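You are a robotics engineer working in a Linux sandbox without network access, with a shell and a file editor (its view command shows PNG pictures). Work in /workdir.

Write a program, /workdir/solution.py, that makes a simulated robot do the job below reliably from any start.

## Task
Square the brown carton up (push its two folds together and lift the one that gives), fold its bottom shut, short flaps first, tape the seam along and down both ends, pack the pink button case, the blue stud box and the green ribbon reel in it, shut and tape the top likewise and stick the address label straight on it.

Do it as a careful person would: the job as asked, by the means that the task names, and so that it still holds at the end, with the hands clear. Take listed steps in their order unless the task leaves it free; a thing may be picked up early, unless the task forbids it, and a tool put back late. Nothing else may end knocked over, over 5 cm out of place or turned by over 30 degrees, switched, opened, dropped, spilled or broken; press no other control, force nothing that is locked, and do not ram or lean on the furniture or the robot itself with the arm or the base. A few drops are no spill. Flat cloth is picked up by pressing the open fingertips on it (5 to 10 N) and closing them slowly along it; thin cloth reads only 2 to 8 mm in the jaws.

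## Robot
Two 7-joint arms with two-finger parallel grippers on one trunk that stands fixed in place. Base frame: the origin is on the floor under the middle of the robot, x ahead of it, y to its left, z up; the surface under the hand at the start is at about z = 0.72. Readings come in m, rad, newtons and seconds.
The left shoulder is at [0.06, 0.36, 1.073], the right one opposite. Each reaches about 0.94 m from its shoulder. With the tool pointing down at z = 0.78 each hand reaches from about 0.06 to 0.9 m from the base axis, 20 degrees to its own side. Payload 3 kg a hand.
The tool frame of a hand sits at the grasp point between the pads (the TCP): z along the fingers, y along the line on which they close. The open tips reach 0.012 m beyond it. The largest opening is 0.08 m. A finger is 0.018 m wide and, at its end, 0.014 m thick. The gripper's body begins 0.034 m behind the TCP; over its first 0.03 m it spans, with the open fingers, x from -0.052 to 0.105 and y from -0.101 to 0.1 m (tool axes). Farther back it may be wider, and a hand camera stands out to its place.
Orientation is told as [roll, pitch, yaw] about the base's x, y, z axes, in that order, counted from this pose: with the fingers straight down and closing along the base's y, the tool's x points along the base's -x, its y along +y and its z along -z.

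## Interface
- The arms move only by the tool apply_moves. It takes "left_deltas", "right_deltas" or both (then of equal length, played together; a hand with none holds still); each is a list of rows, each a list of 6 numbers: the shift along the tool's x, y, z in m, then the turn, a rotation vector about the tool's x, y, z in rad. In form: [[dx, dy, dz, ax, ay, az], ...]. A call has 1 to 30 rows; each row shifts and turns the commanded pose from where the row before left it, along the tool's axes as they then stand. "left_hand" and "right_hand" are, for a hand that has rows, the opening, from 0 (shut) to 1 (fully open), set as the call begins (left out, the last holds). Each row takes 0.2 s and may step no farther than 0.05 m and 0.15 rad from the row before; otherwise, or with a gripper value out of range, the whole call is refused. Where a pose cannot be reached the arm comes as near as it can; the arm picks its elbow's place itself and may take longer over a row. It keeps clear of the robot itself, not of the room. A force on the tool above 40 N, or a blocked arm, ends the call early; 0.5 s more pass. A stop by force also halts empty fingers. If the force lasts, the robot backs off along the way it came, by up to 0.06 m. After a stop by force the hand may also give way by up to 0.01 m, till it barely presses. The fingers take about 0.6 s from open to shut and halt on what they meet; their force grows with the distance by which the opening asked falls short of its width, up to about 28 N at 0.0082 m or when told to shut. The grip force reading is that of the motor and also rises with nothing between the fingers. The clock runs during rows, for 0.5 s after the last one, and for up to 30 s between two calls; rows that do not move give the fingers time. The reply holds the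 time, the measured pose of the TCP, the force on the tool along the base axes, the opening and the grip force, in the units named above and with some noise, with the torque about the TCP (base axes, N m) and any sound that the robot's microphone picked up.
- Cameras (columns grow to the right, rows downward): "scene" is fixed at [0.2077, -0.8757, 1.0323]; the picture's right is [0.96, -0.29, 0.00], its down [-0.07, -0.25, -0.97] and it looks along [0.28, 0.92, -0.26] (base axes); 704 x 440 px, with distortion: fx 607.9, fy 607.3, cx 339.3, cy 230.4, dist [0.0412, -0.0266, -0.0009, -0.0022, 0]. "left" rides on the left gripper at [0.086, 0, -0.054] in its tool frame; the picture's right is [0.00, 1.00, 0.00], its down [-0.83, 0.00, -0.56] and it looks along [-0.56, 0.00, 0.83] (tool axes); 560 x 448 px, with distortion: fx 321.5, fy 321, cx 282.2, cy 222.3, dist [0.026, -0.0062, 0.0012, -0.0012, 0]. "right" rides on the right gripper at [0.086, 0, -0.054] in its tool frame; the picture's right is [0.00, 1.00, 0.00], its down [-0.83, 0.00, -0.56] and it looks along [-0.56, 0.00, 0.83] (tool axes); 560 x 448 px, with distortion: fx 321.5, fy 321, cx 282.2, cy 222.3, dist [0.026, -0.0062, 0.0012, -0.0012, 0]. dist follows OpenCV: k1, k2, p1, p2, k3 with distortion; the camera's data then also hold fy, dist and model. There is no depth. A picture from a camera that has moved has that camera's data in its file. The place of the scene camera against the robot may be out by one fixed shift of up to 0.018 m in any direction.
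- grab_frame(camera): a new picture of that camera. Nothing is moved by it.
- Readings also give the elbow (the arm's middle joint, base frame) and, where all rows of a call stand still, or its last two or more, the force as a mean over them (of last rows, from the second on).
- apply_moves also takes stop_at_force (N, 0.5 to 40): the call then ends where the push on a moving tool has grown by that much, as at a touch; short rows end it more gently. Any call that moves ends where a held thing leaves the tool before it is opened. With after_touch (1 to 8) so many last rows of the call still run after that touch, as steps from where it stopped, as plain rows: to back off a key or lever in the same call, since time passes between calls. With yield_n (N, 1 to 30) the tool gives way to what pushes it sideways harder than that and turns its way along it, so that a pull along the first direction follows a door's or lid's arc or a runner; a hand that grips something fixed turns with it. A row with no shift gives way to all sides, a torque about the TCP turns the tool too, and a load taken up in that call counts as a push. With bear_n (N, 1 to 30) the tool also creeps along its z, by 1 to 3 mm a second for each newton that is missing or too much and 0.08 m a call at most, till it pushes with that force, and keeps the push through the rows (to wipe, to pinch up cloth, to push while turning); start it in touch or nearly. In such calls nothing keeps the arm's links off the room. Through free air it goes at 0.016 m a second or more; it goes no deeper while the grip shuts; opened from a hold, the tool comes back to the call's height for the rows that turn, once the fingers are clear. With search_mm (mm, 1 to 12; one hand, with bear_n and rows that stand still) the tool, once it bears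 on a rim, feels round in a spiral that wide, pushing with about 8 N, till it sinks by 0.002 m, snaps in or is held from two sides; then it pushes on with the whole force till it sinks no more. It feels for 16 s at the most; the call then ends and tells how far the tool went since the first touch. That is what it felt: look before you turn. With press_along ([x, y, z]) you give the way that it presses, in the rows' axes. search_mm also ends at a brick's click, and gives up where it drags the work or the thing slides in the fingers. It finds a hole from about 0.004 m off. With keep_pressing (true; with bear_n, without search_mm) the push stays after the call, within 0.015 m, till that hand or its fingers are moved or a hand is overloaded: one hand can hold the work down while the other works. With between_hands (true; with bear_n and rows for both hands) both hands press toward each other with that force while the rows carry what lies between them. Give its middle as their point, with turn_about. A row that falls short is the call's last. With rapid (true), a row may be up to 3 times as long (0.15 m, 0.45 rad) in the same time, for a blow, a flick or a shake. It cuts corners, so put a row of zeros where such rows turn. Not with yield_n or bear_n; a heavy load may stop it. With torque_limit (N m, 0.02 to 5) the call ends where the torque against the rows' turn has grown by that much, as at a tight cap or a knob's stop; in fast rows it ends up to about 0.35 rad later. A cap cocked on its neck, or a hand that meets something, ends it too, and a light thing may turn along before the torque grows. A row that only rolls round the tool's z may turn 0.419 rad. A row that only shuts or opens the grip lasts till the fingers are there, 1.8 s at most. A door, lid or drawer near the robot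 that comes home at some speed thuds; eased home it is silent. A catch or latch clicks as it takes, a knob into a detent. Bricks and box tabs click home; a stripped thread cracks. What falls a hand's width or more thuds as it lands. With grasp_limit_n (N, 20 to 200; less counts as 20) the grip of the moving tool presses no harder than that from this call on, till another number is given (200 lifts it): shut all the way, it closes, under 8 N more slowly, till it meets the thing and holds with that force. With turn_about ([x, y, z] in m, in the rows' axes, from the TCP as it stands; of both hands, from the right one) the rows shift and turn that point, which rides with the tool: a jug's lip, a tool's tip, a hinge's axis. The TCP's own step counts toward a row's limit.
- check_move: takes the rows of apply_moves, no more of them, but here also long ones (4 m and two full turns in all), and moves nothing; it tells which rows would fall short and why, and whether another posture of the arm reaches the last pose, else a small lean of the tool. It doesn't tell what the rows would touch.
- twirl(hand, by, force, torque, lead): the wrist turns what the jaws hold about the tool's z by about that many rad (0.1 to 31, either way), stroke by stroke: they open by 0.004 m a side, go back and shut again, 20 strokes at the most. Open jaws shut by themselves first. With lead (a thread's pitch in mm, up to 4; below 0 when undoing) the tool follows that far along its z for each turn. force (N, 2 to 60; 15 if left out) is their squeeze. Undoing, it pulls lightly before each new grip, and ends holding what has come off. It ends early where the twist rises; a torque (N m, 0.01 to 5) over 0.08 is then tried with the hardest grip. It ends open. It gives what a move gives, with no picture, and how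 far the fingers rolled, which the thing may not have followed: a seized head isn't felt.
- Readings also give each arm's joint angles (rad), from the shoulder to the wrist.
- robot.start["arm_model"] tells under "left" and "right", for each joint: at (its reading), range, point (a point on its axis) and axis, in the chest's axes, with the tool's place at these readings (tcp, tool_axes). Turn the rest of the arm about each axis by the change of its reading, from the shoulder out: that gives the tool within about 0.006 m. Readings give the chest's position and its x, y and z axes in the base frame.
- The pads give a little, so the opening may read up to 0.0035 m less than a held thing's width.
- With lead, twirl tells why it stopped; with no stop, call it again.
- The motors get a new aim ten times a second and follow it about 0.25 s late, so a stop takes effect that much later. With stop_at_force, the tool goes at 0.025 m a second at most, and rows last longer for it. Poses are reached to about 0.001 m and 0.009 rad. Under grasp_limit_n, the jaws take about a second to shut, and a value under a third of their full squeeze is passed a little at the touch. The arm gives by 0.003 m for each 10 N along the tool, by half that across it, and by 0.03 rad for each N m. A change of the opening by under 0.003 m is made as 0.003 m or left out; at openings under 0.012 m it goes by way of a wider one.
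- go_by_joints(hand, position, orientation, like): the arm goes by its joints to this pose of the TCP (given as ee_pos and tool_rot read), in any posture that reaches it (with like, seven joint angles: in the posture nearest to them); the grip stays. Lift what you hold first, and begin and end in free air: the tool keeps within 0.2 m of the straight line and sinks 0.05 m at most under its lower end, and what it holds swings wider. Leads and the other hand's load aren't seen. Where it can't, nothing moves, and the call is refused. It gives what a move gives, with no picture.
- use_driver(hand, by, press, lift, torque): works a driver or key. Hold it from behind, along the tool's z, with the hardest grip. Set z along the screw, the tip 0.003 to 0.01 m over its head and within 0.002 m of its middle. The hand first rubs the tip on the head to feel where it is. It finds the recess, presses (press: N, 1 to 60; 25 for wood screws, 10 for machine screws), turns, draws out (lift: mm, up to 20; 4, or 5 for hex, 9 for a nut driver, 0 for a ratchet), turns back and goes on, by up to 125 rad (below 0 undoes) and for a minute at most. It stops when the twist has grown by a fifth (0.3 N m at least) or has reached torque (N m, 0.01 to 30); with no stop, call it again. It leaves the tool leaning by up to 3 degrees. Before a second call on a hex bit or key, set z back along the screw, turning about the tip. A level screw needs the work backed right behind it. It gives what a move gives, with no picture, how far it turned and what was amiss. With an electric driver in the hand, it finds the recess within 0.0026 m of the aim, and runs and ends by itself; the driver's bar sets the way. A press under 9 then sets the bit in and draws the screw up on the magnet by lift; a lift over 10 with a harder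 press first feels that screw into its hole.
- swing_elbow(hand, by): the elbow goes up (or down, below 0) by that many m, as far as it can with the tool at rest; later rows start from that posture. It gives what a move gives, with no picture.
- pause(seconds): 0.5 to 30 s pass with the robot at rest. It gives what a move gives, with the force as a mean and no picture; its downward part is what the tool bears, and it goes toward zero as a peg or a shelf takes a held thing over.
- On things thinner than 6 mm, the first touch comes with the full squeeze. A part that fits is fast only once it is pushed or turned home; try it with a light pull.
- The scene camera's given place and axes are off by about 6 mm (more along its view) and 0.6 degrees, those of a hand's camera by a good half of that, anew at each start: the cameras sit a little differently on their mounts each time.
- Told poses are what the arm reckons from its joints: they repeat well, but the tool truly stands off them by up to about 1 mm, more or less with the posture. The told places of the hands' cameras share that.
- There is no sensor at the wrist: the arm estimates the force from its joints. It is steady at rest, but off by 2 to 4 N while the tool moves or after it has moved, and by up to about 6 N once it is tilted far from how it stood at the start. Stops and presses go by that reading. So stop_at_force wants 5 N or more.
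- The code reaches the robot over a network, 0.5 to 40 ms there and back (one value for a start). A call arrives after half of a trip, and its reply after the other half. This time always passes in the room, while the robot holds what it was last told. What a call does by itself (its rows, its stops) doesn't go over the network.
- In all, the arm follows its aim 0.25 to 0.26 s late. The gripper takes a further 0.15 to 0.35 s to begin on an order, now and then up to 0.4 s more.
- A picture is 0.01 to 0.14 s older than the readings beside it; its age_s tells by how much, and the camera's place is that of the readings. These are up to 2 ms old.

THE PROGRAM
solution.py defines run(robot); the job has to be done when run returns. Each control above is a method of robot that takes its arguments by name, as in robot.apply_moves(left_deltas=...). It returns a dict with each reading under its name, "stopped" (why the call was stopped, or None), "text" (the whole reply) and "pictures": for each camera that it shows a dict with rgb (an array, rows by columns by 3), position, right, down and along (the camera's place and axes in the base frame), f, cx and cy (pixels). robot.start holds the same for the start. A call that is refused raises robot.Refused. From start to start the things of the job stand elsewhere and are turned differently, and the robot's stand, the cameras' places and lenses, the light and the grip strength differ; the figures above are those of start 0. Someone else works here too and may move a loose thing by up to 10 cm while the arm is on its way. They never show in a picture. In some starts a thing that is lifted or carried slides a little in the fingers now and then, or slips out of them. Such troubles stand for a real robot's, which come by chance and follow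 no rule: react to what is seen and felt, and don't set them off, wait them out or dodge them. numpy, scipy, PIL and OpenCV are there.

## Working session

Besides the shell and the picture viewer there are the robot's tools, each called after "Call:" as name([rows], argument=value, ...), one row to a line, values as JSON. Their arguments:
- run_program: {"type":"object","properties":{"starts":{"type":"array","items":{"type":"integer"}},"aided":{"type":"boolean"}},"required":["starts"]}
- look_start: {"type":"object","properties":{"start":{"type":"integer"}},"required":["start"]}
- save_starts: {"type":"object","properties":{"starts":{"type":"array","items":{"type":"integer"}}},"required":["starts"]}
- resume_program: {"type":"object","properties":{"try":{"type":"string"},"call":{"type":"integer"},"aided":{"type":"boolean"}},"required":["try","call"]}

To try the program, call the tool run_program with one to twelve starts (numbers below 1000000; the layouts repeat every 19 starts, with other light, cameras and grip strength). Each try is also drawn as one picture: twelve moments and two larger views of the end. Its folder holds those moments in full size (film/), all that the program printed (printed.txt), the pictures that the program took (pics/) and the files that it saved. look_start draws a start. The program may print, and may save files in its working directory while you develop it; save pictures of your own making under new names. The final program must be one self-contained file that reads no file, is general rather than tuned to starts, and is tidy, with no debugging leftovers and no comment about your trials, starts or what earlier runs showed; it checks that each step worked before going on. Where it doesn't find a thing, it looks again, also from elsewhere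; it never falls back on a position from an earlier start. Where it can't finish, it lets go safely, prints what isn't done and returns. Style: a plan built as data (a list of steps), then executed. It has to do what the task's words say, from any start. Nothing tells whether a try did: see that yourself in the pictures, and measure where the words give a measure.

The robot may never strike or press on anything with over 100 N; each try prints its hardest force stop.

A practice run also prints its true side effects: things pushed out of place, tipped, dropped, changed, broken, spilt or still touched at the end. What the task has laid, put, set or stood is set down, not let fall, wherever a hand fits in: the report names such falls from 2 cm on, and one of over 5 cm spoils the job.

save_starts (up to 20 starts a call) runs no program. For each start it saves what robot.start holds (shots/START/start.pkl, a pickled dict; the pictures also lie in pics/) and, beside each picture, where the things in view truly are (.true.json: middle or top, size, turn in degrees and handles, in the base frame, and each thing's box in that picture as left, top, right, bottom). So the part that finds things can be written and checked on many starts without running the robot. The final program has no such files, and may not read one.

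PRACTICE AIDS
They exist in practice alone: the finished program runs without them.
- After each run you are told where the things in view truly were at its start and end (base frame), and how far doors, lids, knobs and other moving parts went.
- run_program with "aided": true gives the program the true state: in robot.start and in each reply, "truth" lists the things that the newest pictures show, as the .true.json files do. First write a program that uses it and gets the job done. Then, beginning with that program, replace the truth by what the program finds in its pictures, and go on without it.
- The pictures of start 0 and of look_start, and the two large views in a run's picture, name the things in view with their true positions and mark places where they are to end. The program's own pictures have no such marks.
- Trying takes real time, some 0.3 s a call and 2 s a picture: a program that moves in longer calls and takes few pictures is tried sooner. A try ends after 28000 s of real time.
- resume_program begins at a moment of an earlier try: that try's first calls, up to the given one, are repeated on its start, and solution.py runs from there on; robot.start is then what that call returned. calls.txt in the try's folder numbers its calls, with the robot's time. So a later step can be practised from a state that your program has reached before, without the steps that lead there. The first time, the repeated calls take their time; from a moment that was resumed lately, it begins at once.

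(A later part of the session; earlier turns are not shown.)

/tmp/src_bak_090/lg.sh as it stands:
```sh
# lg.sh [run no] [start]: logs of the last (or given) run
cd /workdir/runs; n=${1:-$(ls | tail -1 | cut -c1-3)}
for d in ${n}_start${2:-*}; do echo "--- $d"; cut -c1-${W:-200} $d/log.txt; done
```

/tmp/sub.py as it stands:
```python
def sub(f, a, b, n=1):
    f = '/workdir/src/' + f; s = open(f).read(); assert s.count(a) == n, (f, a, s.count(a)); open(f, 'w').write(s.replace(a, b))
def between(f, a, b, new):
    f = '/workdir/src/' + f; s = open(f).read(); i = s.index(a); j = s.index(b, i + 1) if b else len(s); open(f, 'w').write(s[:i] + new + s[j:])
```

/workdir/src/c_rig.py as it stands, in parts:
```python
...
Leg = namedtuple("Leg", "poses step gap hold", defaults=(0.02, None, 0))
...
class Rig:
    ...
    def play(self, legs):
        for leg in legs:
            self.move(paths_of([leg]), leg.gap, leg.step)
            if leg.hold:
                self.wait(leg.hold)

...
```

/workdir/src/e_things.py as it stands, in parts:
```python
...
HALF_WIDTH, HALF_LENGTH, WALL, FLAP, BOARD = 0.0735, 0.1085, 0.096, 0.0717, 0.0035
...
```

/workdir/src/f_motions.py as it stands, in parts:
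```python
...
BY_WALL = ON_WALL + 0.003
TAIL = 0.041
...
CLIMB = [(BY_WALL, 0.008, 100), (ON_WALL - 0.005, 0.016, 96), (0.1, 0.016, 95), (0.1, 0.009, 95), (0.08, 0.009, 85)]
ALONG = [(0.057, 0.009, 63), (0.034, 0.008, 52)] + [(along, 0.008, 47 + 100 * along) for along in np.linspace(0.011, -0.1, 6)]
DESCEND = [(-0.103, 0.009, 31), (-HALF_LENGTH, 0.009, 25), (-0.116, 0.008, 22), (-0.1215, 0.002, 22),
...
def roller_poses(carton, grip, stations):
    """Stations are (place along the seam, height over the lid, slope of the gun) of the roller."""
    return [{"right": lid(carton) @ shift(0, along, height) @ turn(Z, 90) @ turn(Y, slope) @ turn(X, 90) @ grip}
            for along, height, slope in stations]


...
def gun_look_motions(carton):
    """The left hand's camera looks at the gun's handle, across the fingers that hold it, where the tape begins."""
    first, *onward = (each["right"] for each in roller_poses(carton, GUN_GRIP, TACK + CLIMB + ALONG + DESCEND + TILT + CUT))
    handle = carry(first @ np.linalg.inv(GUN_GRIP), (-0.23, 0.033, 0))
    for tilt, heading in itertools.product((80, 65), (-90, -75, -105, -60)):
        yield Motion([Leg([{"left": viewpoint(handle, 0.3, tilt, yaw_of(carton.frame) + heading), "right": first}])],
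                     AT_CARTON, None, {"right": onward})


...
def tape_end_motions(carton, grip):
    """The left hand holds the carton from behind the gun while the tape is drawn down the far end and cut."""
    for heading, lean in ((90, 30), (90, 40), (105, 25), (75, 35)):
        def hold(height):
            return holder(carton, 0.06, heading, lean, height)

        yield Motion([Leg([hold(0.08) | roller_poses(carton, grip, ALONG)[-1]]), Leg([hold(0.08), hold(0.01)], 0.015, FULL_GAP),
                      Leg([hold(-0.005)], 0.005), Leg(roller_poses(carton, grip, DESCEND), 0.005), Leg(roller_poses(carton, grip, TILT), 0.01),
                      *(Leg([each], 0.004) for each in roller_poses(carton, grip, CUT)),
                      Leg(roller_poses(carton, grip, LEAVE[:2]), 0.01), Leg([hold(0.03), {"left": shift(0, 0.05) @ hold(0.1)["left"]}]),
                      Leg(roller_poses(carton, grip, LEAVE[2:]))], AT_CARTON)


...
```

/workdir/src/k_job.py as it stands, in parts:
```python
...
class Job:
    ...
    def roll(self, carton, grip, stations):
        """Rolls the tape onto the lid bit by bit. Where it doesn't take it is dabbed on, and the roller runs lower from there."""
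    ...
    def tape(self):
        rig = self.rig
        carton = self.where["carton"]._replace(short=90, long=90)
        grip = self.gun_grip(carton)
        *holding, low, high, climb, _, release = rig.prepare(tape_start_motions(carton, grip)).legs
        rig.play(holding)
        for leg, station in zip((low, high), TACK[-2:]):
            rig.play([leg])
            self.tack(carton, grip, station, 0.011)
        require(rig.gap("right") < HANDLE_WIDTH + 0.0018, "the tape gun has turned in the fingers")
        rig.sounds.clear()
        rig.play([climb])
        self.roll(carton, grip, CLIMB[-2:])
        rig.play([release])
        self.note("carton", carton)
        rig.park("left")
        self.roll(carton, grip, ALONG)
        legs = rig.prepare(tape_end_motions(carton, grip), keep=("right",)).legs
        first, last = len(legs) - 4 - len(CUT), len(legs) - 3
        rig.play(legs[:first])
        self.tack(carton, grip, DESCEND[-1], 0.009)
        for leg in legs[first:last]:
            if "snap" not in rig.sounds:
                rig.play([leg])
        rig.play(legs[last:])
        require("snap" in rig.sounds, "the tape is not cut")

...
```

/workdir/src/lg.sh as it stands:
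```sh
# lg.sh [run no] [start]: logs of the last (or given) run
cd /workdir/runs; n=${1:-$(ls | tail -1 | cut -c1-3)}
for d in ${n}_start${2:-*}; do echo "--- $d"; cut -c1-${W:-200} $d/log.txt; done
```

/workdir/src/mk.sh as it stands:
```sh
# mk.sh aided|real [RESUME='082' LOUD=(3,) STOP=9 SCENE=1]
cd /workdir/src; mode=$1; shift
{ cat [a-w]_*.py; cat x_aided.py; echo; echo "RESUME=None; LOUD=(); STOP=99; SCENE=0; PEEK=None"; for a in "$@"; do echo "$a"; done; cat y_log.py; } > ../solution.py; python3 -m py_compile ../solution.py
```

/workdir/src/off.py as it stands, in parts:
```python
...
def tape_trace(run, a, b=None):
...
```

```bash
cd /workdir; exec 2>&1; python3 - <<'E'
exec(open('/tmp/sub.py').read())
between('f_motions.py','ALONG = [','TILT =','''ALONG = [(along, 0.0085, 80) for along in np.linspace(0.057, -0.1, 8)]
LOWER = [(-0.1, 0.014, slope) for slope in (80, 69, 58, 47, 36)]
DESCEND = [(-HALF_LENGTH, 0.014, 26), (-0.118, 0.011, 22), (-0.123, 0.003, 22), (-BY_WALL, -0.012, 22), (-BY_WALL, -TAIL, 22)]
''')
sub('f_motions.py','ALONG + DESCEND','ALONG + LOWER + DESCEND',2)
sub('f_motions.py','roller_poses(carton, grip, ALONG)[-1]','roller_poses(carton, grip, LOWER)[-1]')
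sub('k_job.py','''        self.roll(carton, grip, ALONG)
''','''        self.roll(carton, grip, ALONG)
        rig.play([Leg(roller_poses(carton, grip, LOWER), 0.012)])
''')
E
grep -n "ALONG" src/[a-w]_*.py | awk '{print length($0), $0}' | cut -c1-190; bash src/mk.sh real "RESUME='103_start64'" STOP=24
```

```text
91 src/f_motions.py:252:ALONG = [(along, 0.0085, 80) for along in np.linspace(0.057, -0.1, 8)]
153 src/f_motions.py:274:    first, *onward = (each["right"] for each in roller_poses(carton, GUN_GRIP, TACK + CLIMB + ALONG + LOWER + DESCEND + TILT + CUT))
145 src/f_motions.py:283:    onward = {"right": [each["right"] for each in roller_poses(carton, grip, ALONG + LOWER + DESCEND + TILT + CUT + LEAVE)]}
55 src/k_job.py:330:        self.roll(carton, grip, ALONG)
```

Call:
resume_program(try="103_start64", call=512)

```text
start 64: the program ran to its end; ended at 1126 s after 65 calls; force stops 1, the hardest at 43 N; side effects: none; picture: runs/108_start64/film.png
truly, at the start (base frame, m): brown carton middle [0.516, -0.107, 0.722], turned -86.0 degrees; pink button case middle [0.417, 0.126, 0.735], turned 147.0 degrees; brown carton inside top [0.474, -0.109, 0.793], turned -86.0 degrees; blue stud box middle [0.518, 0.065, 0.736], turned 108.0 degrees; green ribbon reel middle [0.697, -0.034, 0.734], turned -74.0 degrees; address label middle [0.669, 0.107, 0.795], turned -86.0 degrees; brown carton back wall middle [0.525, -0.247, 0.731], turned to 178.0 degrees (shut 90.0, open 0.0); brown carton back top flap middle [0.609, -0.241, 0.731], turned to 0.0 degrees (shut 90.0, open 0.0); brown carton back bottom flap middle [0.441, -0.252, 0.731], turned to 0.0 degrees (shut 90.0, open 0.0); brown carton front top flap middle [0.6, -0.102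, 0.722], turned to 0.0 degrees (shut 90.0, open 0.0); red tape gun middle [0.549, -0.464, 0.749], turned 8.0 degrees; brown carton left wall middle [0.514, -0.072, 0.728], turned to 2.0 degrees (shut 90.0, open 0.0); brown carton left top flap middle [0.594, -0.067, 0.728], turned to 0.0 degrees (shut 90.0, open 0.0); brown carton front bottom flap middle [0.433, -0.112, 0.722], turned to 0.0 degrees (shut 90.0, open 0.0); label feeder middle [0.695, 0.109, 0.757], turned -86.0 degrees; brown carton left bottom flap middle [0.434, -0.077, 0.728], turned to 0.0 degrees (shut 90.0, open 0.0)
truly, at the end (base frame, m): brown carton middle [0.56, -0.215, 0.77], turned -117.0 degrees; address label middle [0.669, 0.107, 0.795], turned -86.0 degrees; red tape gun middle [0.543, -0.464, 0.749], turned 8.0 degrees; rubber pad middle [0.512, -0.622, 0.724], turned -90.0 degrees; blue thread cone middle [0.602, -0.66, 0.774], turned -90.0 degrees; red thread cone middle [0.682, -0.618, 0.774], turned -90.0 degrees; brown carton right wall middle [0.446, -0.278, 0.77], turned to 89.1 degrees (shut 90.0, open 0.0); brown carton right top flap middle [0.462, -0.246, 0.814], turned to 90.2 degrees (shut 90.0, open 0.0); rubber pad middle [0.437, -0.67, 0.724], turned -90.0 degrees; rubber pad middle [0.517, -0.71, 0.724], turned -90.0 degrees; brown carton front top flap middle [0.528, -0.199, 0.818], turned to 90.3 degrees (shut 90.0, open 0.0); yellow thread cone middle [0.682, -0.703, 0.774], turned -90.0 degrees; brown carton back top flap middle [0.463, -0.167, 0.818], turned to 90.4 degrees (shut 90.0, open 0.0); brown carton back wall middle [0.431, -0.151, 0.77], turned to 90.9 degrees (shut 90.0, open 0.0); brown carton left top flap middle [0.528, -0.12, 0.814], turned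 to 90.3 degrees (shut 90.0, open 0.0); brown carton left wall middle [0.544, -0.088, 0.77], turned to 89.1 degrees (shut 90.0, open 0.0)
truly, parts that move: brown carton back wall turns from 90 (shut) to 0 (open) degrees: 178 at the start, 90.9 to 178 on the way, 90.9 at the end; brown carton back top flap turns from 90 (shut) to 0 (open) degrees: 0 at the start, 0 to 90.4 on the way, 90.4 at the end; brown carton back bottom flap turns from 90 (shut) to 0 (open) degrees: 0 at the start, 0 to 0 on the way, 0 at the end; brown carton front top flap turns from 90 (shut) to 0 (open) degrees: 0 at the start, 0 to 90.3 on the way, 90.3 at the end; brown carton left wall turns from 90 (shut) to 0 (open) degrees: 2 at the start, 2 to 89.1 on the way, 89.1 at the end; brown carton left top flap turns from 90 (shut) to 0 (open) degrees: 0 at the start, 0 to 90.3 on the way, 90.3 at the end; brown carton front bottom flap turns from 90 (shut) to 0 (open) degrees: 0 at the start, 0 to 90.2 on the way, 90 at the end; brown carton left bottom flap turns from 90 (shut) to 0 (open) degrees: 0 at the start, 0 to 0 on the way, 0 at the end
Could not tape the top: stopped in row 1 (right hand): the force on the tool passed its limit at 43 N (the readings are from after the stop); the commanded pose is now the measured one
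```

```bash
cd /workdir; W=170 bash src/lg.sh 108; python3 -c "
exec(open('/workdir/src/off.py').read())
tape_trace('108_start64',534)"
```

```text
--- 108_start64
resumed 512 21
== 21 @512 t=1013 (0s) tape the top
   find 521 held s0.53/0.11 off -4 -1 -0.1   
   [557] r p=0.460 -0.219 1.010 e=1.5 0.8 7.5 F=-1.4 0.7 27.8 g=0.0219
   [559] r p=0.460 -0.220 1.008 e=1.6 0.5 8.4 F=-3.3 1.1 30.2 g=0.0219
   [561] r p=0.460 -0.220 1.005 e=1.7 0.2 8.6 F=0.0 -1.2 34.9 g=0.0219
   STOP 563 stopped in row 1 (right hand): the force on the tool passed its limit at 43 N (the readings are from after the stop); the commanded pose is now the measured o
Could not tape the top: stopped in row 1 (right hand): the force on the tool passed its limit at 43 N (the readings are from after the stop); the commanded pose is now th
   heard 564 ['snap']
   find 569 carton s0.26/0.38 off 14 -2 4.6 88 88 90 90 89  
== 27 @577 t=1126 (211s) take the hands away
== end @577 t=1126 (211s) cpu 6 {'go_by_joints': 93, 'apply_moves': 109, 'grab_frame': 3, 'pause': 1}
535 roller -0 123 -43 aim 123 -42 slope 106 F -2 -1 -2 g 0.0219 FL -0 2 10 
536 roller -0 117 -43 aim 112 -43 slope 105 F -4 4 -4 g 0.0221 FL -0 2 9 rip
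537 roller -0 123 -43 aim 123 -43 slope 106 F -3 -1 -2 g 0.0219 FL -0 2 10 
538 roller -1 123 -14 aim 124 -14 slope 106 F -3 -1 -4 g 0.0219 FL -2 2 11 
539 roller -1 118 -15 aim 113 -14 slope 105 F -4 4 -3 g 0.0221 FL -0 1 10 rip
540 roller 0 123 -14 aim 123 -14 slope 106 F -2 -2 -4 g 0.0219 FL -0 2 10 
541 roller -0 100 17 aim 100 16 slope 95 F -1 -1 -3 g 0.0219 FL -0 2 10 
542 roller 0 100 12 aim 100 9 slope 95 F -3 1 5 g 0.0219 FL 1 2 9 rip
543 roller -0 81 12 aim 80 9 slope 85 F -2 -0 8 g 0.0219 FL 1 2 9 rip
544 roller 0 81 13 aim 80 9 slope 85 F -3 -0 8 g 0.0219 FL -2 1 -0 
549 roller 1 59 12 aim 57 8 slope 80 F -1 1 9 g 0.0219 FL -1 4 -1 rip
550 roller 0 38 12 aim 35 8 slope 80 F -1 2 14 g 0.0219 FL -2 3 -2 rip
551 roller -0 15 12 aim 12 8 slope 80 F -0 0 13 g 0.0219 FL -1 3 -1 rip
552 roller 0 -7 12 aim -10 9 slope 80 F -2 2 12 g 0.0219 FL -1 2 -1 rip
553 roller -0 -30 12 aim -33 8 slope 80 F -2 2 14 g 0.0219 FL -3 1 -0 rip
554 roller -0 -52 12 aim -55 8 slope 79 F -1 2 13 g 0.0219 FL -3 1 -0 
555 roller 0 -52 12 aim -55 5 slope 79 F -1 2 24 g 0.0219 FL -3 1 -0 
556 roller 0 -52 12 aim -55 8 slope 79 F -2 2 14 g 0.0219 FL -3 2 -0 
557 roller 1 -53 10 aim -55 2 slope 80 F -2 -0 28 g 0.0219 FL -3 2 -1 
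558 roller 1 -54 10 aim -55 8 slope 80 F -2 0 6 g 0.0219 FL -3 2 -1 
559 roller 0 -54 8 aim -55 -1 slope 80 F -3 -1 30 g 0.0219 FL -3 2 -1 
560 roller -0 -55 8 aim -55 8 slope 80 F -2 -1 0 g 0.0219 FL -3 2 -1 
561 roller 0 -54 5 aim -55 -4 slope 80 F 1 -1 35 g 0.0219 FL -2 2 -1 
562 roller -0 -56 7 aim -55 8 slope 80 F -2 -1 -5 g 0.0219 FL -2 1 -2 
563 roller -1 -54 5 aim -54 5 slope 80 F -3 -1 0 g 0.0221 FL -2 2 -1 
564 roller -1 -55 105 aim -54 105 slope 80 F -2 -2 -5 g 0.0221 FL -1 2 -0 snap
568 roller 243 -191 269 aim -192 269 slope 32 F -0 -0 -4 g 0.0219 FL -2 3 -1 
573 roller 348 -159 -53 aim -159 -53 slope 0 F -1 0 -3 g 0.0219 FL -0 1 -1 
574 roller 348 -159 -71 aim -159 -72 slope 0 F -0 1 -3 g 0.0219 FL 0 1 -0 
575 roller 348 -159 -71 aim -159 -72 slope 0 F -0 1 1 g 0.05 FL -0 2 -0 
```

```bash
cd /workdir/src; wc -l *.py; grep -n "def \|^class " k_job.py
```

```text
   110 a_math.py
   174 b_arm.py
   368 c_rig.py
   235 d_see.py
    75 dry.py
   142 e_things.py
   356 f_motions.py
   150 g_layout.py
   189 h_eyes.py
   463 k_job.py
   146 off.py
    45 x_aided.py
   137 y_log.py
  2590 total
13:def from_above(*hands):
27:def frame_of(state):
31:def same_place(name, first, second):
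35:class Job:
38:    def __init__(self, robot):
47:    def note(self, name, state):
51:    def loose_goods(self):
54:    def watch(self):
60:    def identify(self, guesses):
78:    def locate(self, name, expected=None):
82:    def known(self, name):
87:    def approach(self, name, motions):
100:    def handle(self, name, legs):
115:    def act(self, name, motions):
120:    def lift(self, name, motions):
126:    def set_down(self, name, motions):
131:    def released(self, hand):
135:    def recover(self):
152:    def survey(self):
158:    def grip_room(self, name, frame):
161:    def later_room(self, name, frame):
166:    def shifts(self, name, start, end, carried):
177:    def relocate(self, name, swept, room_at):
189:    def loosen(self, name):
193:    def make_room(self):
202:    def keep_room(self):
208:    def reshape(self, before, after, expected, action):
215:    def drag(self):
222:    def open_up(self):
239:    def square(self):
242:    def stand(self):
246:    def push_to(self, goal):
250:    def fold(self, motions, **flaps):
257:    def tuck(self):
260:    def close(self):
263:    def spread(self):
266:    def turn_straight(self):
269:    def lay(self):
273:    def set_upright(self):
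279:    def take_gun(self):
284:    def gun_grip(self, carton):
293:    def dab(self, carton, grip, station, depth):
299:    def tack(self, carton, grip, station, depth):
303:    def roll(self, carton, grip, stations):
314:    def tape(self):
342:    def return_gun(self):
350:    def check_tape(self):
357:    def seen_packed(self, name):
365:    def pack(self, name):
375:    def peel(self):
382:    def stick(self):
385:    def find_label(self):
391:    def press(self):
396:    def clear_hands(self):
406:def sealing(side):
434:def tried(title, action, *arguments):
443:def execute(job, plan):
462:def run(robot):
```

```bash
cd /workdir/src; sed -n 215,330p f_motions.py
```

```text
    """Lowers a box to one of the carton's ends, or the reel onto the boxes, between the short flaps' ways; the note names the end."""
    half = GOODS[name]
    corners = carry(pointing(np.eye(4)) @ np.linalg.inv(grip), list(itertools.product(*zip(-half, half))))
    along = max(HALF_LENGTH - BOARD - 0.002 - corners[:, 0].max(), 0.016)
    entry, inside, pitch = (0.008, 0.001, REEL_PITCH) if name == REEL else (max(along - 0.012, 0.018), along, 0)
    for end in ends:
        def at(offset, height):
            return {hand: pointing(carton.frame @ turn(Z, 90 * end) @ shift(offset, 0, height) @ turn(Y, pitch))}

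        yield Motion([Leg([at(entry, 0.24), at(entry, 0.1)], 0.015), Leg([at(entry, 0.072), at(inside, 0.066), at(inside, 0.06)], 0.005),
                      Leg([at(inside, 0.06)], gap=2 * half[1] + 0.012, hold=1), Leg([at(inside, 0.1), at(entry, 0.22)], 0.015)],
                     AT_CARTON, end)


def put_back_motions(hand, tool, gap, work):
    last = {hand: raised(tool, 0.001)}
    for height in (0.15, 0.08):
        high = {hand: raised(tool, height)}
        yield Motion([Leg([high, {hand: raised(tool, 0.02)}]), Leg([last], 0.004), Leg([last], gap=gap, hold=1), Leg([high])], (work,))


def gun_motions(gun, gap):
    """Goes down to the gun's handle, takes or lets go of it, and rises again."""
    def at(height, ahead=0.0):
        return {"right": raised(gun @ shift(ahead) @ GUN_GRIP, height)}

    for ahead in (0, 0.06):
        yield Motion([Leg([at(0.2, ahead), at(0.08)], gap=None if gap else 0.05), Leg([at(0.02)]), Leg([at(0)], 0.003),
                      Leg([at(0)], gap=gap, hold=1), Leg([at(0.08), at(0.2, ahead)])], ("gun", "table"))


ROLLER = 0.012
ON_WALL = HALF_LENGTH + ROLLER
BY_WALL = ON_WALL + 0.003
TAIL = 0.041
TACK = [(ON_WALL + 0.015, 0.04, 96), (ON_WALL + 0.01, -0.02, 101), (BY_WALL, -TAIL - 0.0015, 106), (BY_WALL, -0.014, 106)]
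CLIMB = [(BY_WALL, 0.008, 100), (ON_WALL - 0.005, 0.016, 96), (0.1, 0.016, 95), (0.1, 0.009, 95), (0.08, 0.009, 85)]
ALONG = [(along, 0.0085, 80) for along in np.linspace(0.057, -0.1, 8)]
LOWER = [(-0.1, 0.014, slope) for slope in (80, 69, 58, 47, 36)]
DESCEND = [(-HALF_LENGTH, 0.014, 26), (-0.118, 0.011, 22), (-0.123, 0.003, 22), (-BY_WALL, -0.012, 22), (-BY_WALL, -TAIL, 22)]
TILT = [(-BY_WALL, -TAIL, slope) for slope in (30, 38)]
CUT = [(0.003 - ON_WALL, -TAIL, slope) for slope in (46, 50, 54, 58)]
LEAVE = [(-0.13, -0.04, 54), (-0.125, 0.02, 56), (-0.03, 0.1, 60)]


def roller_poses(carton, grip, stations):
    """Stations are (place along the seam, height over the lid, slope of the gun) of the roller."""
    return [{"right": lid(carton) @ shift(0, along, height) @ turn(Z, 90) @ turn(Y, slope) @ turn(X, 90) @ grip}
            for along, height, slope in stations]


def holder(carton, along, heading, lean, height):
    """The left hand with a finger on either long flap, beside the tape."""
    point = lid(carton) @ shift(0, along, height) @ turn(Z, heading) @ turn(Y, lean)
    return {"left": pointing(point, 180, FINGER_HALF_WIDTH)}


def gun_look_motions(carton):
    """The left hand's camera looks at the gun's handle, across the fingers that hold it, where the tape begins."""
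    first, *onward = (each["right"] for each in roller_poses(carton, GUN_GRIP, TACK + CLIMB + ALONG + LOWER + DESCEND + TILT + CUT))
    handle = carry(first @ np.linalg.inv(GUN_GRIP), (-0.23, 0.033, 0))
    for tilt, heading in itertools.product((80, 65), (-90, -75, -105, -60)):
        yield Motion([Leg([{"left": viewpoint(handle, 0.3, tilt, yaw_of(carton.frame) + heading), "right": first}])],
                     AT_CARTON, None, {"right": onward})


def tape_start_motions(carton, grip):
    """The left hand holds the flaps shut while the gun goes to two places on the near end, and from there up onto the lid."""
    onward = {"right": [each["right"] for each in roller_poses(carton, grip, ALONG + LOWER + DESCEND + TILT + CUT + LEAVE)]}
    tack, climb = roller_poses(carton, grip, TACK), roller_poses(carton, grip, CLIMB)
    for heading, lean in ((225, 25), (215, 20), (215, 28), (210, 35)):
        def hold(height):
            return holder(carton, -0.05, heading, lean, height)

        yield Motion([Leg([hold(0.08) | tack[0]]), Leg([hold(0.08), hold(0.01)], 0.015, FULL_GAP), Leg([hold(-0.005)], 0.005),
                      Leg(tack[1:-1], 0.012), Leg(tack[-1:], 0.008), Leg(climb[:-2], 0.006), Leg(climb[-2:], 0.004),
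                      Leg([hold(0.03), {"left": shift(-0.02, 0.03) @ hold(0.08)["left"]}], 0.015)], AT_CARTON, None, onward)


def tape_end_motions(carton, grip):
    """The left hand holds the carton from behind the gun while the tape is drawn down the far end and cut."""
    for heading, lean in ((90, 30), (90, 40), (105, 25), (75, 35)):
        def hold(height):
            return holder(carton, 0.06, heading, lean, height)

        yield Motion([Leg([hold(0.08) | roller_poses(carton, grip, LOWER)[-1]]), Leg([hold(0.08), hold(0.01)], 0.015, FULL_GAP),
                      Leg([hold(-0.005)], 0.005), Leg(roller_poses(carton, grip, DESCEND), 0.005), Leg(roller_poses(carton, grip, TILT), 0.01),
                      *(Leg([each], 0.004) for each in roller_poses(carton, grip, CUT)),
                      Leg(roller_poses(carton, grip, LEAVE[:2]), 0.01), Leg([hold(0.03), {"left": shift(0, 0.05) @ hold(0.1)["left"]}]),
                      Leg(roller_poses(carton, grip, LEAVE[2:]))], AT_CARTON)


def dab_legs(carton, grip, station, depth):
    """A quick push of the roller on an end wall or the lid, and back; under a slow one the gun would give in the fingers."""
    along, height, slope = station
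    deep = (along - np.sign(along) * depth, height, slope) if height < 0 else (along, height - depth, slope)
    return [Leg([each]) for each in roller_poses(carton, grip, [deep, station])]


def label_grip(spin):
    return shift(0.016 - LABEL_HALF[0], 0, 0.005) @ turn(Y, 135) @ turn(Z, spin) @ fingertip()


def peel_motions(label):
    """Pinches the end of the label that juts out of the feeder and peels it off; the note is the hand's spin."""
    for spin in (90, -90):
        def at(ahead, lift, back=0.0):
            return {"left": label @ shift(ahead, 0, lift) @ label_grip(spin) @ shift(z=-back)}

        yield Motion([Leg([at(0, 0.03, 0.05), at(0, 0, 0.03)], gap=0.036), Leg([at(0, 0)], 0.006), Leg([at(0, 0)], gap=0, hold=1),
                      Leg([at(0.002, 0.02), at(0.008, 0.05), at(0.02, 0.12)], 0.005)], ("feeder", "table"), spin)


def stick_motions(carton, spin):
    """Trails the hanging label onto the lid, along the seam, and lets go; the note is where it then lies."""
    hanging = 2 * LABEL_HALF[0] - 0.016
```

```bash
cd /workdir/src; sed -n 1,463p k_job.py
```

```text
# ---------------------------------------------------------------- the steps of the job

Sight = namedtuple("Sight", "obstacle boxes middle distance views")
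Taken = namedtuple("Taken", "name tool gap")
WIDTHS = {"tape gun": HANDLE_WIDTH, "label": 0.0, **{name: 2 * half[1] for name, half in GOODS.items()}}
BOTH_SIDES = [{"left": (tilt, -left), "right": (tilt, right)}
              for tilt, left, right in ((28, 70, 70), (28, 50, 90), (28, 90, 50), (35, 60, 60), (35, 100, 100), (20, 90, 90))]
BOTH_ENDS = [{"left": (tilt, -left), "right": (tilt, right)} for tilt in (48, 40) for left, right in ((90, 70), (70, 50), (100, 90))]


def from_above(*hands):
    return [{hand: (tilt, -SIDE[hand] * heading)} for tilt in (12, 25) for heading in (0, 45, 90, -45, 135) for hand in hands]


SIGHTS = {
    "flat carton": Sight("carton", flat_boxes, lambda frame: carry(frame, (0, -0.07, 0)), 0.38, BOTH_SIDES),
    "squared carton": Sight("carton", tube_boxes, lambda frame: carry(frame, (0, 0, 0.09)), 0.36, BOTH_SIDES),
    "lying carton": Sight("carton", lambda frame: tube_boxes(frame, 0.085), lambda frame: carry(frame, (0, 0, 0.09)), 0.36, BOTH_SIDES),
    "carton": Sight("carton", standing_boxes, lambda carton: carry(carton.frame, (0, 0, carton.rim)), 0.33, BOTH_SIDES),
    "tape gun": Sight("gun", gun_boxes, lambda frame: carry(frame, (-0.12, 0.04, 0)), 0.33, from_above("right")),
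    "label": Sight("feeder", feeder_boxes, lambda frame: frame[:3, 3], 0.24, from_above("left")),
    **{name: Sight(name, functools.partial(goods_boxes, name), lambda frame: frame[:3, 3], 0.27, from_above(*HANDS)) for name in GOODS}}


def frame_of(state):
    return state.frame if isinstance(state, Standing) else state


def same_place(name, first, second):
    return second is not None and apart(frame_of(first), frame_of(second), 0 if name == REEL else 0.04) < 0.008


class Job:
    """What is known of the things, and the steps. A step looks first, checks its outcome and may be done again after trouble."""

    def __init__(self, robot):
        self.rig = Rig(robot)
        self.eyes = Eyes(self.rig)
        self.where, self.unsure, self.taken, self.packed = {}, set(), {}, {}
        self.views, self.attempt = [], 0
        self.places = self.swept = self.gun_rest = self.label_spin = self.label_place = None

    # knowing where things are

    def note(self, name, state):
        self.where[name] = state
        self.rig.obstacles[SIGHTS[name].obstacle] = SIGHTS[name].boxes(state)

    def loose_goods(self):
        return [name for name in GOODS if name in self.rig.obstacles]

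    def watch(self):
        """Notices those of the goods that the last views show to be gone from their places."""
        for name in self.loose_goods():
            if is_gone(name, self.views, self.where[name], self.rig.boxes((name, "table"))):
                self.unsure.add(name)

    def identify(self, guesses):
        """Looks which of the guesses, {name: state}, holds; from other sides and all over the table if none is made out."""
        name, guess = next(iter(guesses.items()))
        sight, self.views, state = SIGHTS[name], [], None
        self.note(name, guess)
        for attempt, factor in enumerate((1, 1.3, 1.15)):
            self.views += self.eyes.look(sight.middle(guess), sight.distance * factor, sight.views[attempt:])
            (_, state), name = max(((recognise(each, self.views, guesses[each]), each) for each in guesses), key=lambda pair: pair[0][0])
            if state is not None:
                break
        if state is None and name in SIGNS:
            state = discover(name, self.eyes.sweep(6), self.eyes.table)
        require(state is not None, f"the {name} is not to be seen")
        self.note(name, state)
        self.watch()
        self.unsure.discard(name)
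        return name

    def locate(self, name, expected=None):
        self.identify({name: self.where[name] if expected is None else expected})
        return self.where[name]

    def known(self, name):
        return self.locate(name) if name in self.unsure else self.where[name]

    # going to things, taking them and letting go

    def approach(self, name, motions):
        """Plays the first leg of a motion toward a thing and looks from there; if it is not as thought, begins anew."""
        trusted = False
        for _ in range(4):
            state = self.known(name)
            motion = self.rig.prepare(motions(state))
            self.rig.play(motion.legs[:1])
            if trusted or same_place(name, state, recognise(name, [*map(self.eyes.view, paths_of(motion.legs))], state)[1]):
                return motion._replace(legs=motion.legs[1:])
            self.rig.play([Leg(motion.legs[0].poses[::-1])])
            trusted = same_place(name, state, self.locate(name))
        raise Trouble(f"the {name} doesn't stay in its place")

    def handle(self, name, legs):
        """Plays legs in which a thing may be taken or let go, and checks that it is between the fingers meanwhile."""
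        rig = self.rig
        for leg in legs:
            hand = next(iter(leg.poses[-1]))
            opening = rig.gap(hand)
            rig.play([leg])
            if leg.gap:
                self.released(hand)
            elif name in WIDTHS and (leg.gap == 0 or hand in self.taken):
                require(-0.004 < rig.gap(hand) - WIDTHS[name] < 0.006, f"the {name} is not between the fingers")
                if hand not in self.taken:
                    self.taken[hand] = Taken(name, rig.aim[hand], opening)
                    rig.load[hand] = load_balls(name, np.linalg.inv(self.where[name]) @ rig.aim[hand])

    def act(self, name, motions):
        motion = self.approach(name, motions)
        self.handle(name, motion.legs)
        return motion

    def lift(self, name, motions):
        """Takes a thing off the table; gives the note of the motion that did it."""
        note = self.act(name, motions).note
        del self.rig.obstacles[SIGHTS[name].obstacle]
        return note

    def set_down(self, name, motions):
        motion = self.rig.prepare(motions)
        self.handle(name, motion.legs)
        return motion.note

    def released(self, hand):
        self.taken.pop(hand, None)
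        self.rig.load[hand] = NOTHING

    def recover(self):
        """After trouble: the hands leave the work, what they hold is put back, and no place is trusted any more."""
        rig = self.rig
        self.unsure = set(self.where)
        for hand, (name, _, _) in list(self.taken.items()):
            self.note(name, self.where[name])
            if rig.gap(hand) < WIDTHS[name] / 2:
                self.released(hand)
        rig.back_off(holding=self.taken)
        if self.taken and "carton" in self.where:
            tried("find the carton again", self.locate, "carton")
        for hand, (name, tool, gap) in list(self.taken.items()):
            rig.perform(put_back_motions(hand, tool, gap, SIGHTS[name].obstacle))
            self.released(hand)

    # making room

    def survey(self):
        for name, state in self.eyes.survey(30 * self.attempt).items():
            self.note(name, state)
        self.gun_rest = self.where["tape gun"]
        self.places, self.swept = Planner(self.rig).places(*(self.where[name] for name in ("flat carton", "tape gun", "label")))

    def grip_room(self, name, frame):
        return taking_room(self.rig, name, frame)

    def later_room(self, name, frame):
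        """The room for taking one of the goods when its turn has come."""
        others = {key: self.rig.obstacles[key] for key in self.loose_goods()[self.loose_goods().index(name) + 1:]}
        return Planner(self.rig).access(name, frame, self.places.work, others)

    def shifts(self, name, start, end, carried):
        """The ways to bring one of the goods to another place: carried just over what lies between, or slid."""
        way = surface_points(sweep_boxes(lambda frame: goods_boxes(name, frame), start, end, 15), 0.01)
        around = self.rig.boxes((name, "table"))
        needed = min(0.012, box_gap(surface_points(goods_boxes(name, start), 0.01), around) - 0.002)
        free = [lift for lift in (0, 0.025, 0.05, 0.1)[:None if carried else 1] if box_gap(way + (0, 0, lift, 0), around) > needed]
        if free and carried:
            yield from transfer_motions(name, start, end, max(free[0], 0.025))
        if 0 in free and abs(yaw_of(np.linalg.inv(start) @ end)) < 5:
            yield from slide_motions(name, start, end)

    def relocate(self, name, swept, room_at):
        """Brings one of the goods to the nearest place outside the swept room where it can be taken; tells whether there was one."""
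        start, carried = self.where[name], self.grip_room(name, self.where[name]) > 0.006
        crowd = [box for key in (*self.loose_goods(), "carton") if key != name for box in self.rig.obstacles[key]]
        spots = (spot for spot in Planner(self.rig).free_spots(name, start, swept, crowd) if any(self.shifts(name, start, spot, carried)))
        for spot in itertools.islice(spots, 60):
            if room_at(name, spot) > 0.011 and self.rig.choose(self.shifts(name, start, spot, carried), enough=SNUG)[0] > 0.006:
                self.act(name, lambda frame: self.shifts(name, frame, spot, carried))
                self.locate(name, spot)
                return True
        return False

    def loosen(self, name):
        """Slides one of the goods out from where a hand has no room to take it; tells whether it did."""
        return self.grip_room(name, self.known(name)) < 0.007 and self.relocate(name, np.zeros((1, 4)), self.grip_room)

    def make_room(self):
        """Moves those of the goods that are in the way or will be hard to get at, in an order in which that can be done."""
        for _ in range(3 * len(GOODS)):
            frames = {name: self.known(name) for name in self.loose_goods()}
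            awkward = [name for name, frame in frames.items()
                       if box_gap(self.swept, goods_boxes(name, frame)) < 0.01 or self.later_room(name, frame) < 0.008]
            if not any(self.relocate(name, self.swept, self.later_room) for name in awkward) and not any(map(self.loosen, awkward)):
                break

    def keep_room(self):
        if self.unsure.intersection(self.loose_goods()) and not self.taken:
            self.make_room()

    # the carton

    def reshape(self, before, after, expected, action):
        """Brings the carton from one form into the next, unless an earlier attempt has done so after all."""
        guesses = {before: self.where[before], after: expected}
        if not self.attempt or self.identify(guesses) == before:
            action()
            require(self.identify({after: expected, before: self.where[before]}) == after, "the carton is as it was")

    def drag(self):
        for _ in range(3):
            if apart(self.locate("flat carton"), self.places.flat) < 0.008:
                return
            self.act("flat carton", lambda frame: drag_motions(frame, self.places.flat))
            self.note("flat carton", self.places.flat)

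    def open_up(self):
        rig = self.rig
        if self.attempt:
            self.drag()
        legs = self.approach("flat carton", square_motions).legs
        flat, over = self.where["flat carton"], len(legs) - 1 - len(OVER_THE_TOP)
        rig.play(legs[:3])
        require((rig.force("left") - rig.force("right")) @ flat[:3, 1] > 5, "the fold has slipped from the fingers")
        rig.play(legs[3:over])
        relief = 0.0
        for angle, leg in zip(OVER_THE_TOP, legs[over:]):
            outward = flat[:3, :3] @ vec(0, -cos(angle), sin(angle))
            relief += np.clip(0.7 * (rig.give("right") @ outward - 0.0045), -0.002, 0.005)
            rig.play([leg._replace(poses=[{"right": shift(*relief * outward) @ leg.poses[0]["right"]}])])
        rig.wait(6)
        rig.play(legs[-1:])

    def square(self):
        self.reshape("flat carton", "squared carton", self.where["flat carton"] @ SQUARED, self.open_up)

    def stand(self):
        self.reshape("squared carton", "carton", Standing(self.places.work, BOTTOM_UP, 0, 0),
                     lambda: self.act("squared carton", lambda frame: stand_motions(frame, self.places.work)))

    def push_to(self, goal):
        self.act("carton", lambda carton: push_motions(carton, goal))
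        require(apart(self.locate("carton", self.where["carton"]._replace(frame=goal)).frame, goal) < 0.025, "the carton didn't go along")

    def fold(self, motions, **flaps):
        """Folds flaps at the work place, to which the carton is first brought back if it has strayed."""
        if apart(self.known("carton").frame, self.places.work) > 0.04:
            self.push_to(self.places.work)
        self.act("carton", motions)
        return self.locate("carton", self.where["carton"]._replace(**flaps))

    def tuck(self):
        require(np.min(self.fold(tuck_motions, short=90).short) > 60, "a short flap stands up")

    def close(self):
        require(np.min(self.fold(close_motions, long=50).long) > 35, "a long flap stands up")

    def spread(self):
        require(np.max(self.fold(spread_motions, long=SPREAD).long) < -35, "a long flap stands in the way")

    def turn_straight(self):
        self.push_to(turned(self.known("carton").frame, self.places.flip))

    def lay(self):
        self.reshape("carton", "lying carton", self.places.flip,
                     lambda: self.act("carton", lambda carton: lay_motions(carton.frame, self.places.flip)))

    def set_upright(self):
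        self.reshape("lying carton", "carton", Standing(self.places.work, UPRIGHT, 0, 0),
                     lambda: self.act("lying carton", lambda frame: raise_motions(frame, self.places.work)))

    # the tape

    def take_gun(self):
        self.known("carton")
        self.locate("tape gun")
        self.lift("tape gun", lambda frame: gun_motions(frame, 0))

    def gun_grip(self, carton):
        """Brings the gun to where the tape begins and sees how it then sits in the hand."""
        rig, sideways = self.rig, turn(X, 90)
        rig.perform(gun_look_motions(carton))
        view, tool = self.eyes.view("left"), rig.measured("right")
        frame = recognise("held gun", [view], tool @ np.linalg.inv(GUN_GRIP) @ sideways, radius=0.03)[1]
        require(frame is not None, "the tape gun doesn't sit right in the hand")
        return sideways @ np.linalg.inv(frame) @ tool

    def dab(self, carton, grip, station, depth):
        """Pushes the roller on the carton, deeper each time, till the tape is heard to take."""
        for more in (0, 0.003, 0.006, 0.009, 0.012):
            if "rip" not in self.rig.sounds:
                self.rig.play(dab_legs(carton, grip, station, depth + more))

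    def tack(self, carton, grip, station, depth):
        self.rig.sounds.clear()
        self.dab(carton, grip, station, depth)

    def roll(self, carton, grip, stations):
        """Rolls the tape onto the lid bit by bit. Where it doesn't take it is dabbed on, and the roller runs lower from there."""
        rig = self.rig
        for station in stations:
            rig.play([Leg(roller_poses(carton, grip, [station]), 0.004)])
            if "rip" not in rig.sounds:
                self.dab(carton, grip, station, 0.003)
                carton = carton._replace(frame=raised(carton.frame, -0.0015))
            require("rip" in rig.sounds, "the roller doesn't lay tape on the lid")
            rig.sounds.clear()

    def tape(self):
        rig = self.rig
        carton = self.where["carton"]._replace(short=90, long=90)
        grip = self.gun_grip(carton)
        *holding, low, high, climb, _, release = rig.prepare(tape_start_motions(carton, grip)).legs
        rig.play(holding)
        for leg, station in zip((low, high), TACK[-2:]):
            rig.play([leg])
            self.tack(carton, grip, station, 0.011)
        require(rig.gap("right") < HANDLE_WIDTH + 0.0018, "the tape gun has turned in the fingers")
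        rig.sounds.clear()
        rig.play([climb])
        self.roll(carton, grip, CLIMB[-2:])
        rig.play([release])
        self.note("carton", carton)
        rig.park("left")
        self.roll(carton, grip, ALONG)
        rig.play([Leg(roller_poses(carton, grip, LOWER), 0.012)])
        legs = rig.prepare(tape_end_motions(carton, grip), keep=("right",)).legs
        first, last = len(legs) - 4 - len(CUT), len(legs) - 3
        rig.play(legs[:first])
        self.tack(carton, grip, DESCEND[-1], 0.009)
        for leg in legs[first:last]:
            if "snap" not in rig.sounds:
                rig.play([leg])
        rig.play(legs[last:])
        require("snap" in rig.sounds, "the tape is not cut")

    def return_gun(self):
        if not self.taken:
            if apart(self.locate("tape gun"), self.gun_rest) < 0.025:
                return
            self.take_gun()
        self.set_down("tape gun", gun_motions(self.gun_rest, 0.05))
        require(apart(self.locate("tape gun", self.gun_rest), self.gun_rest) < 0.03, "the tape gun doesn't lie in its place")

    def check_tape(self):
        carton = self.locate("carton")
        shares = tape_shares(self.eyes.look(lid(carton)[:3, 3], 0.36, BOTH_ENDS), carton)
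        require(min(shares) > 0.6, "the tape doesn't run along the seam and down both ends")

    # the goods and the label

    def seen_packed(self, name):
        carton = self.locate("carton")
        along = place_inside(name, self.views, carton)
        if along is not None:
            self.packed[name] = 1 if along > 0 else -1
            self.rig.obstacles.pop(name, None)
        return along is not None

    def pack(self, name):
        if self.attempt and self.seen_packed(name):
            return
        carton = self.known("carton")
        self.loosen(name)
        hand, grip = self.lift(name, lambda frame: pick_motions(name, frame))
        ends = [end for end in (1, -1) if name == REEL or end not in self.packed.values()]
        self.set_down(name, pack_motions(name, carton, ends, hand, grip))
        require(self.seen_packed(name), f"the {name} is not in the carton")

    def peel(self):
        self.known("carton")
        self.locate("label")
        self.label_spin = self.act("label", peel_motions).note
        points = carry(self.where["label"], grid(0.005, (-0.02, 0.05), (-0.03, 0.03)))
        require(tint_shares([self.eyes.view("left")], paper, points).filled(0).mean() < 0.4, "the label is still on the feeder")

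    def stick(self):
        self.label_place = self.set_down("label", stick_motions(self.where["carton"], self.label_spin))

    def find_label(self):
        self.locate("carton")
        label = recognise("stuck label", self.views, self.label_place, radius=0.06)[1]
        require(label is not None, "the label doesn't lie on the lid")
        return label

    def press(self):
        self.rig.perform(press_motions(self.find_label()))
        askew = (yaw_of(self.find_label()) - yaw_of(self.where["carton"].frame) + 45) % 90 - 45
        require(abs(askew) < 8, f"the label is {abs(askew):.0f} degrees askew")

    def clear_hands(self):
        self.rig.park(*HANDS)


# ---------------------------------------------------------------- the plan and its execution

Step = namedtuple("Step", "title action arguments back", defaults=((), 0))
ATTEMPTS = 4


def sealing(side):
    return [Step(f"fold the short {side} flaps in", Job.tuck),
            Step(f"fold the long {side} flaps down", Job.close),
            Step("take the tape gun", Job.take_gun),
            Step(f"tape the {side}", Job.tape, back=1),
            Step("put the tape gun back", Job.return_gun),
            Step(f"check the {side} tape", Job.check_tape, back=3)]


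PLAN = [
    Step("look the table over", Job.survey),
    Step("move the goods out of the way", Job.make_room),
    Step("slide the flat carton to where there is room", Job.drag),
    Step("square the carton up", Job.square),
    Step("stand it bottom up", Job.stand),
    *sealing("bottom"),
    Step("set the carton straight", Job.turn_straight),
    Step("lay it on its side", Job.lay),
    Step("stand it upright", Job.set_upright),
    Step("spread the long top flaps", Job.spread),
    *(Step(f"pack the {name}", Job.pack, (name,)) for name in GOODS),
    *sealing("top"),
    Step("peel the label off", Job.peel),
    Step("lay the label on the carton", Job.stick, back=1),
    Step("press the label down", Job.press),
    Step("take the hands away", Job.clear_hands)]


def tried(title, action, *arguments):
    try:
        action(*arguments)
    except Trouble as trouble:
        print(f"Could not {title}: {trouble}")
        return False
    return True


def execute(job, plan):
    """Does the steps in their order. After trouble it takes up again as many steps back as the failed one says."""
    index, failures = 0, [0] * len(plan)
    while index < len(plan) and failures[index] < ATTEMPTS:
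        step, job.attempt = plan[index], failures[index]
        if tried(step.title, step.action, job, *step.arguments):
            index += 1
            tried("keep the goods out of the way", job.keep_room) or tried("let go", job.recover)
        else:
            failures[index] += 1
            tried("let go", job.recover)
            index -= step.back if failures[index] < ATTEMPTS else 0
    if index < len(plan):
        tried("take the hands away", job.clear_hands)
        print("Not done:", "; ".join(step.title for step in plan[index:-1]))
    else:
        print("The carton is packed, taped and labelled.")


def run(robot):
    execute(Job(robot), PLAN)
```

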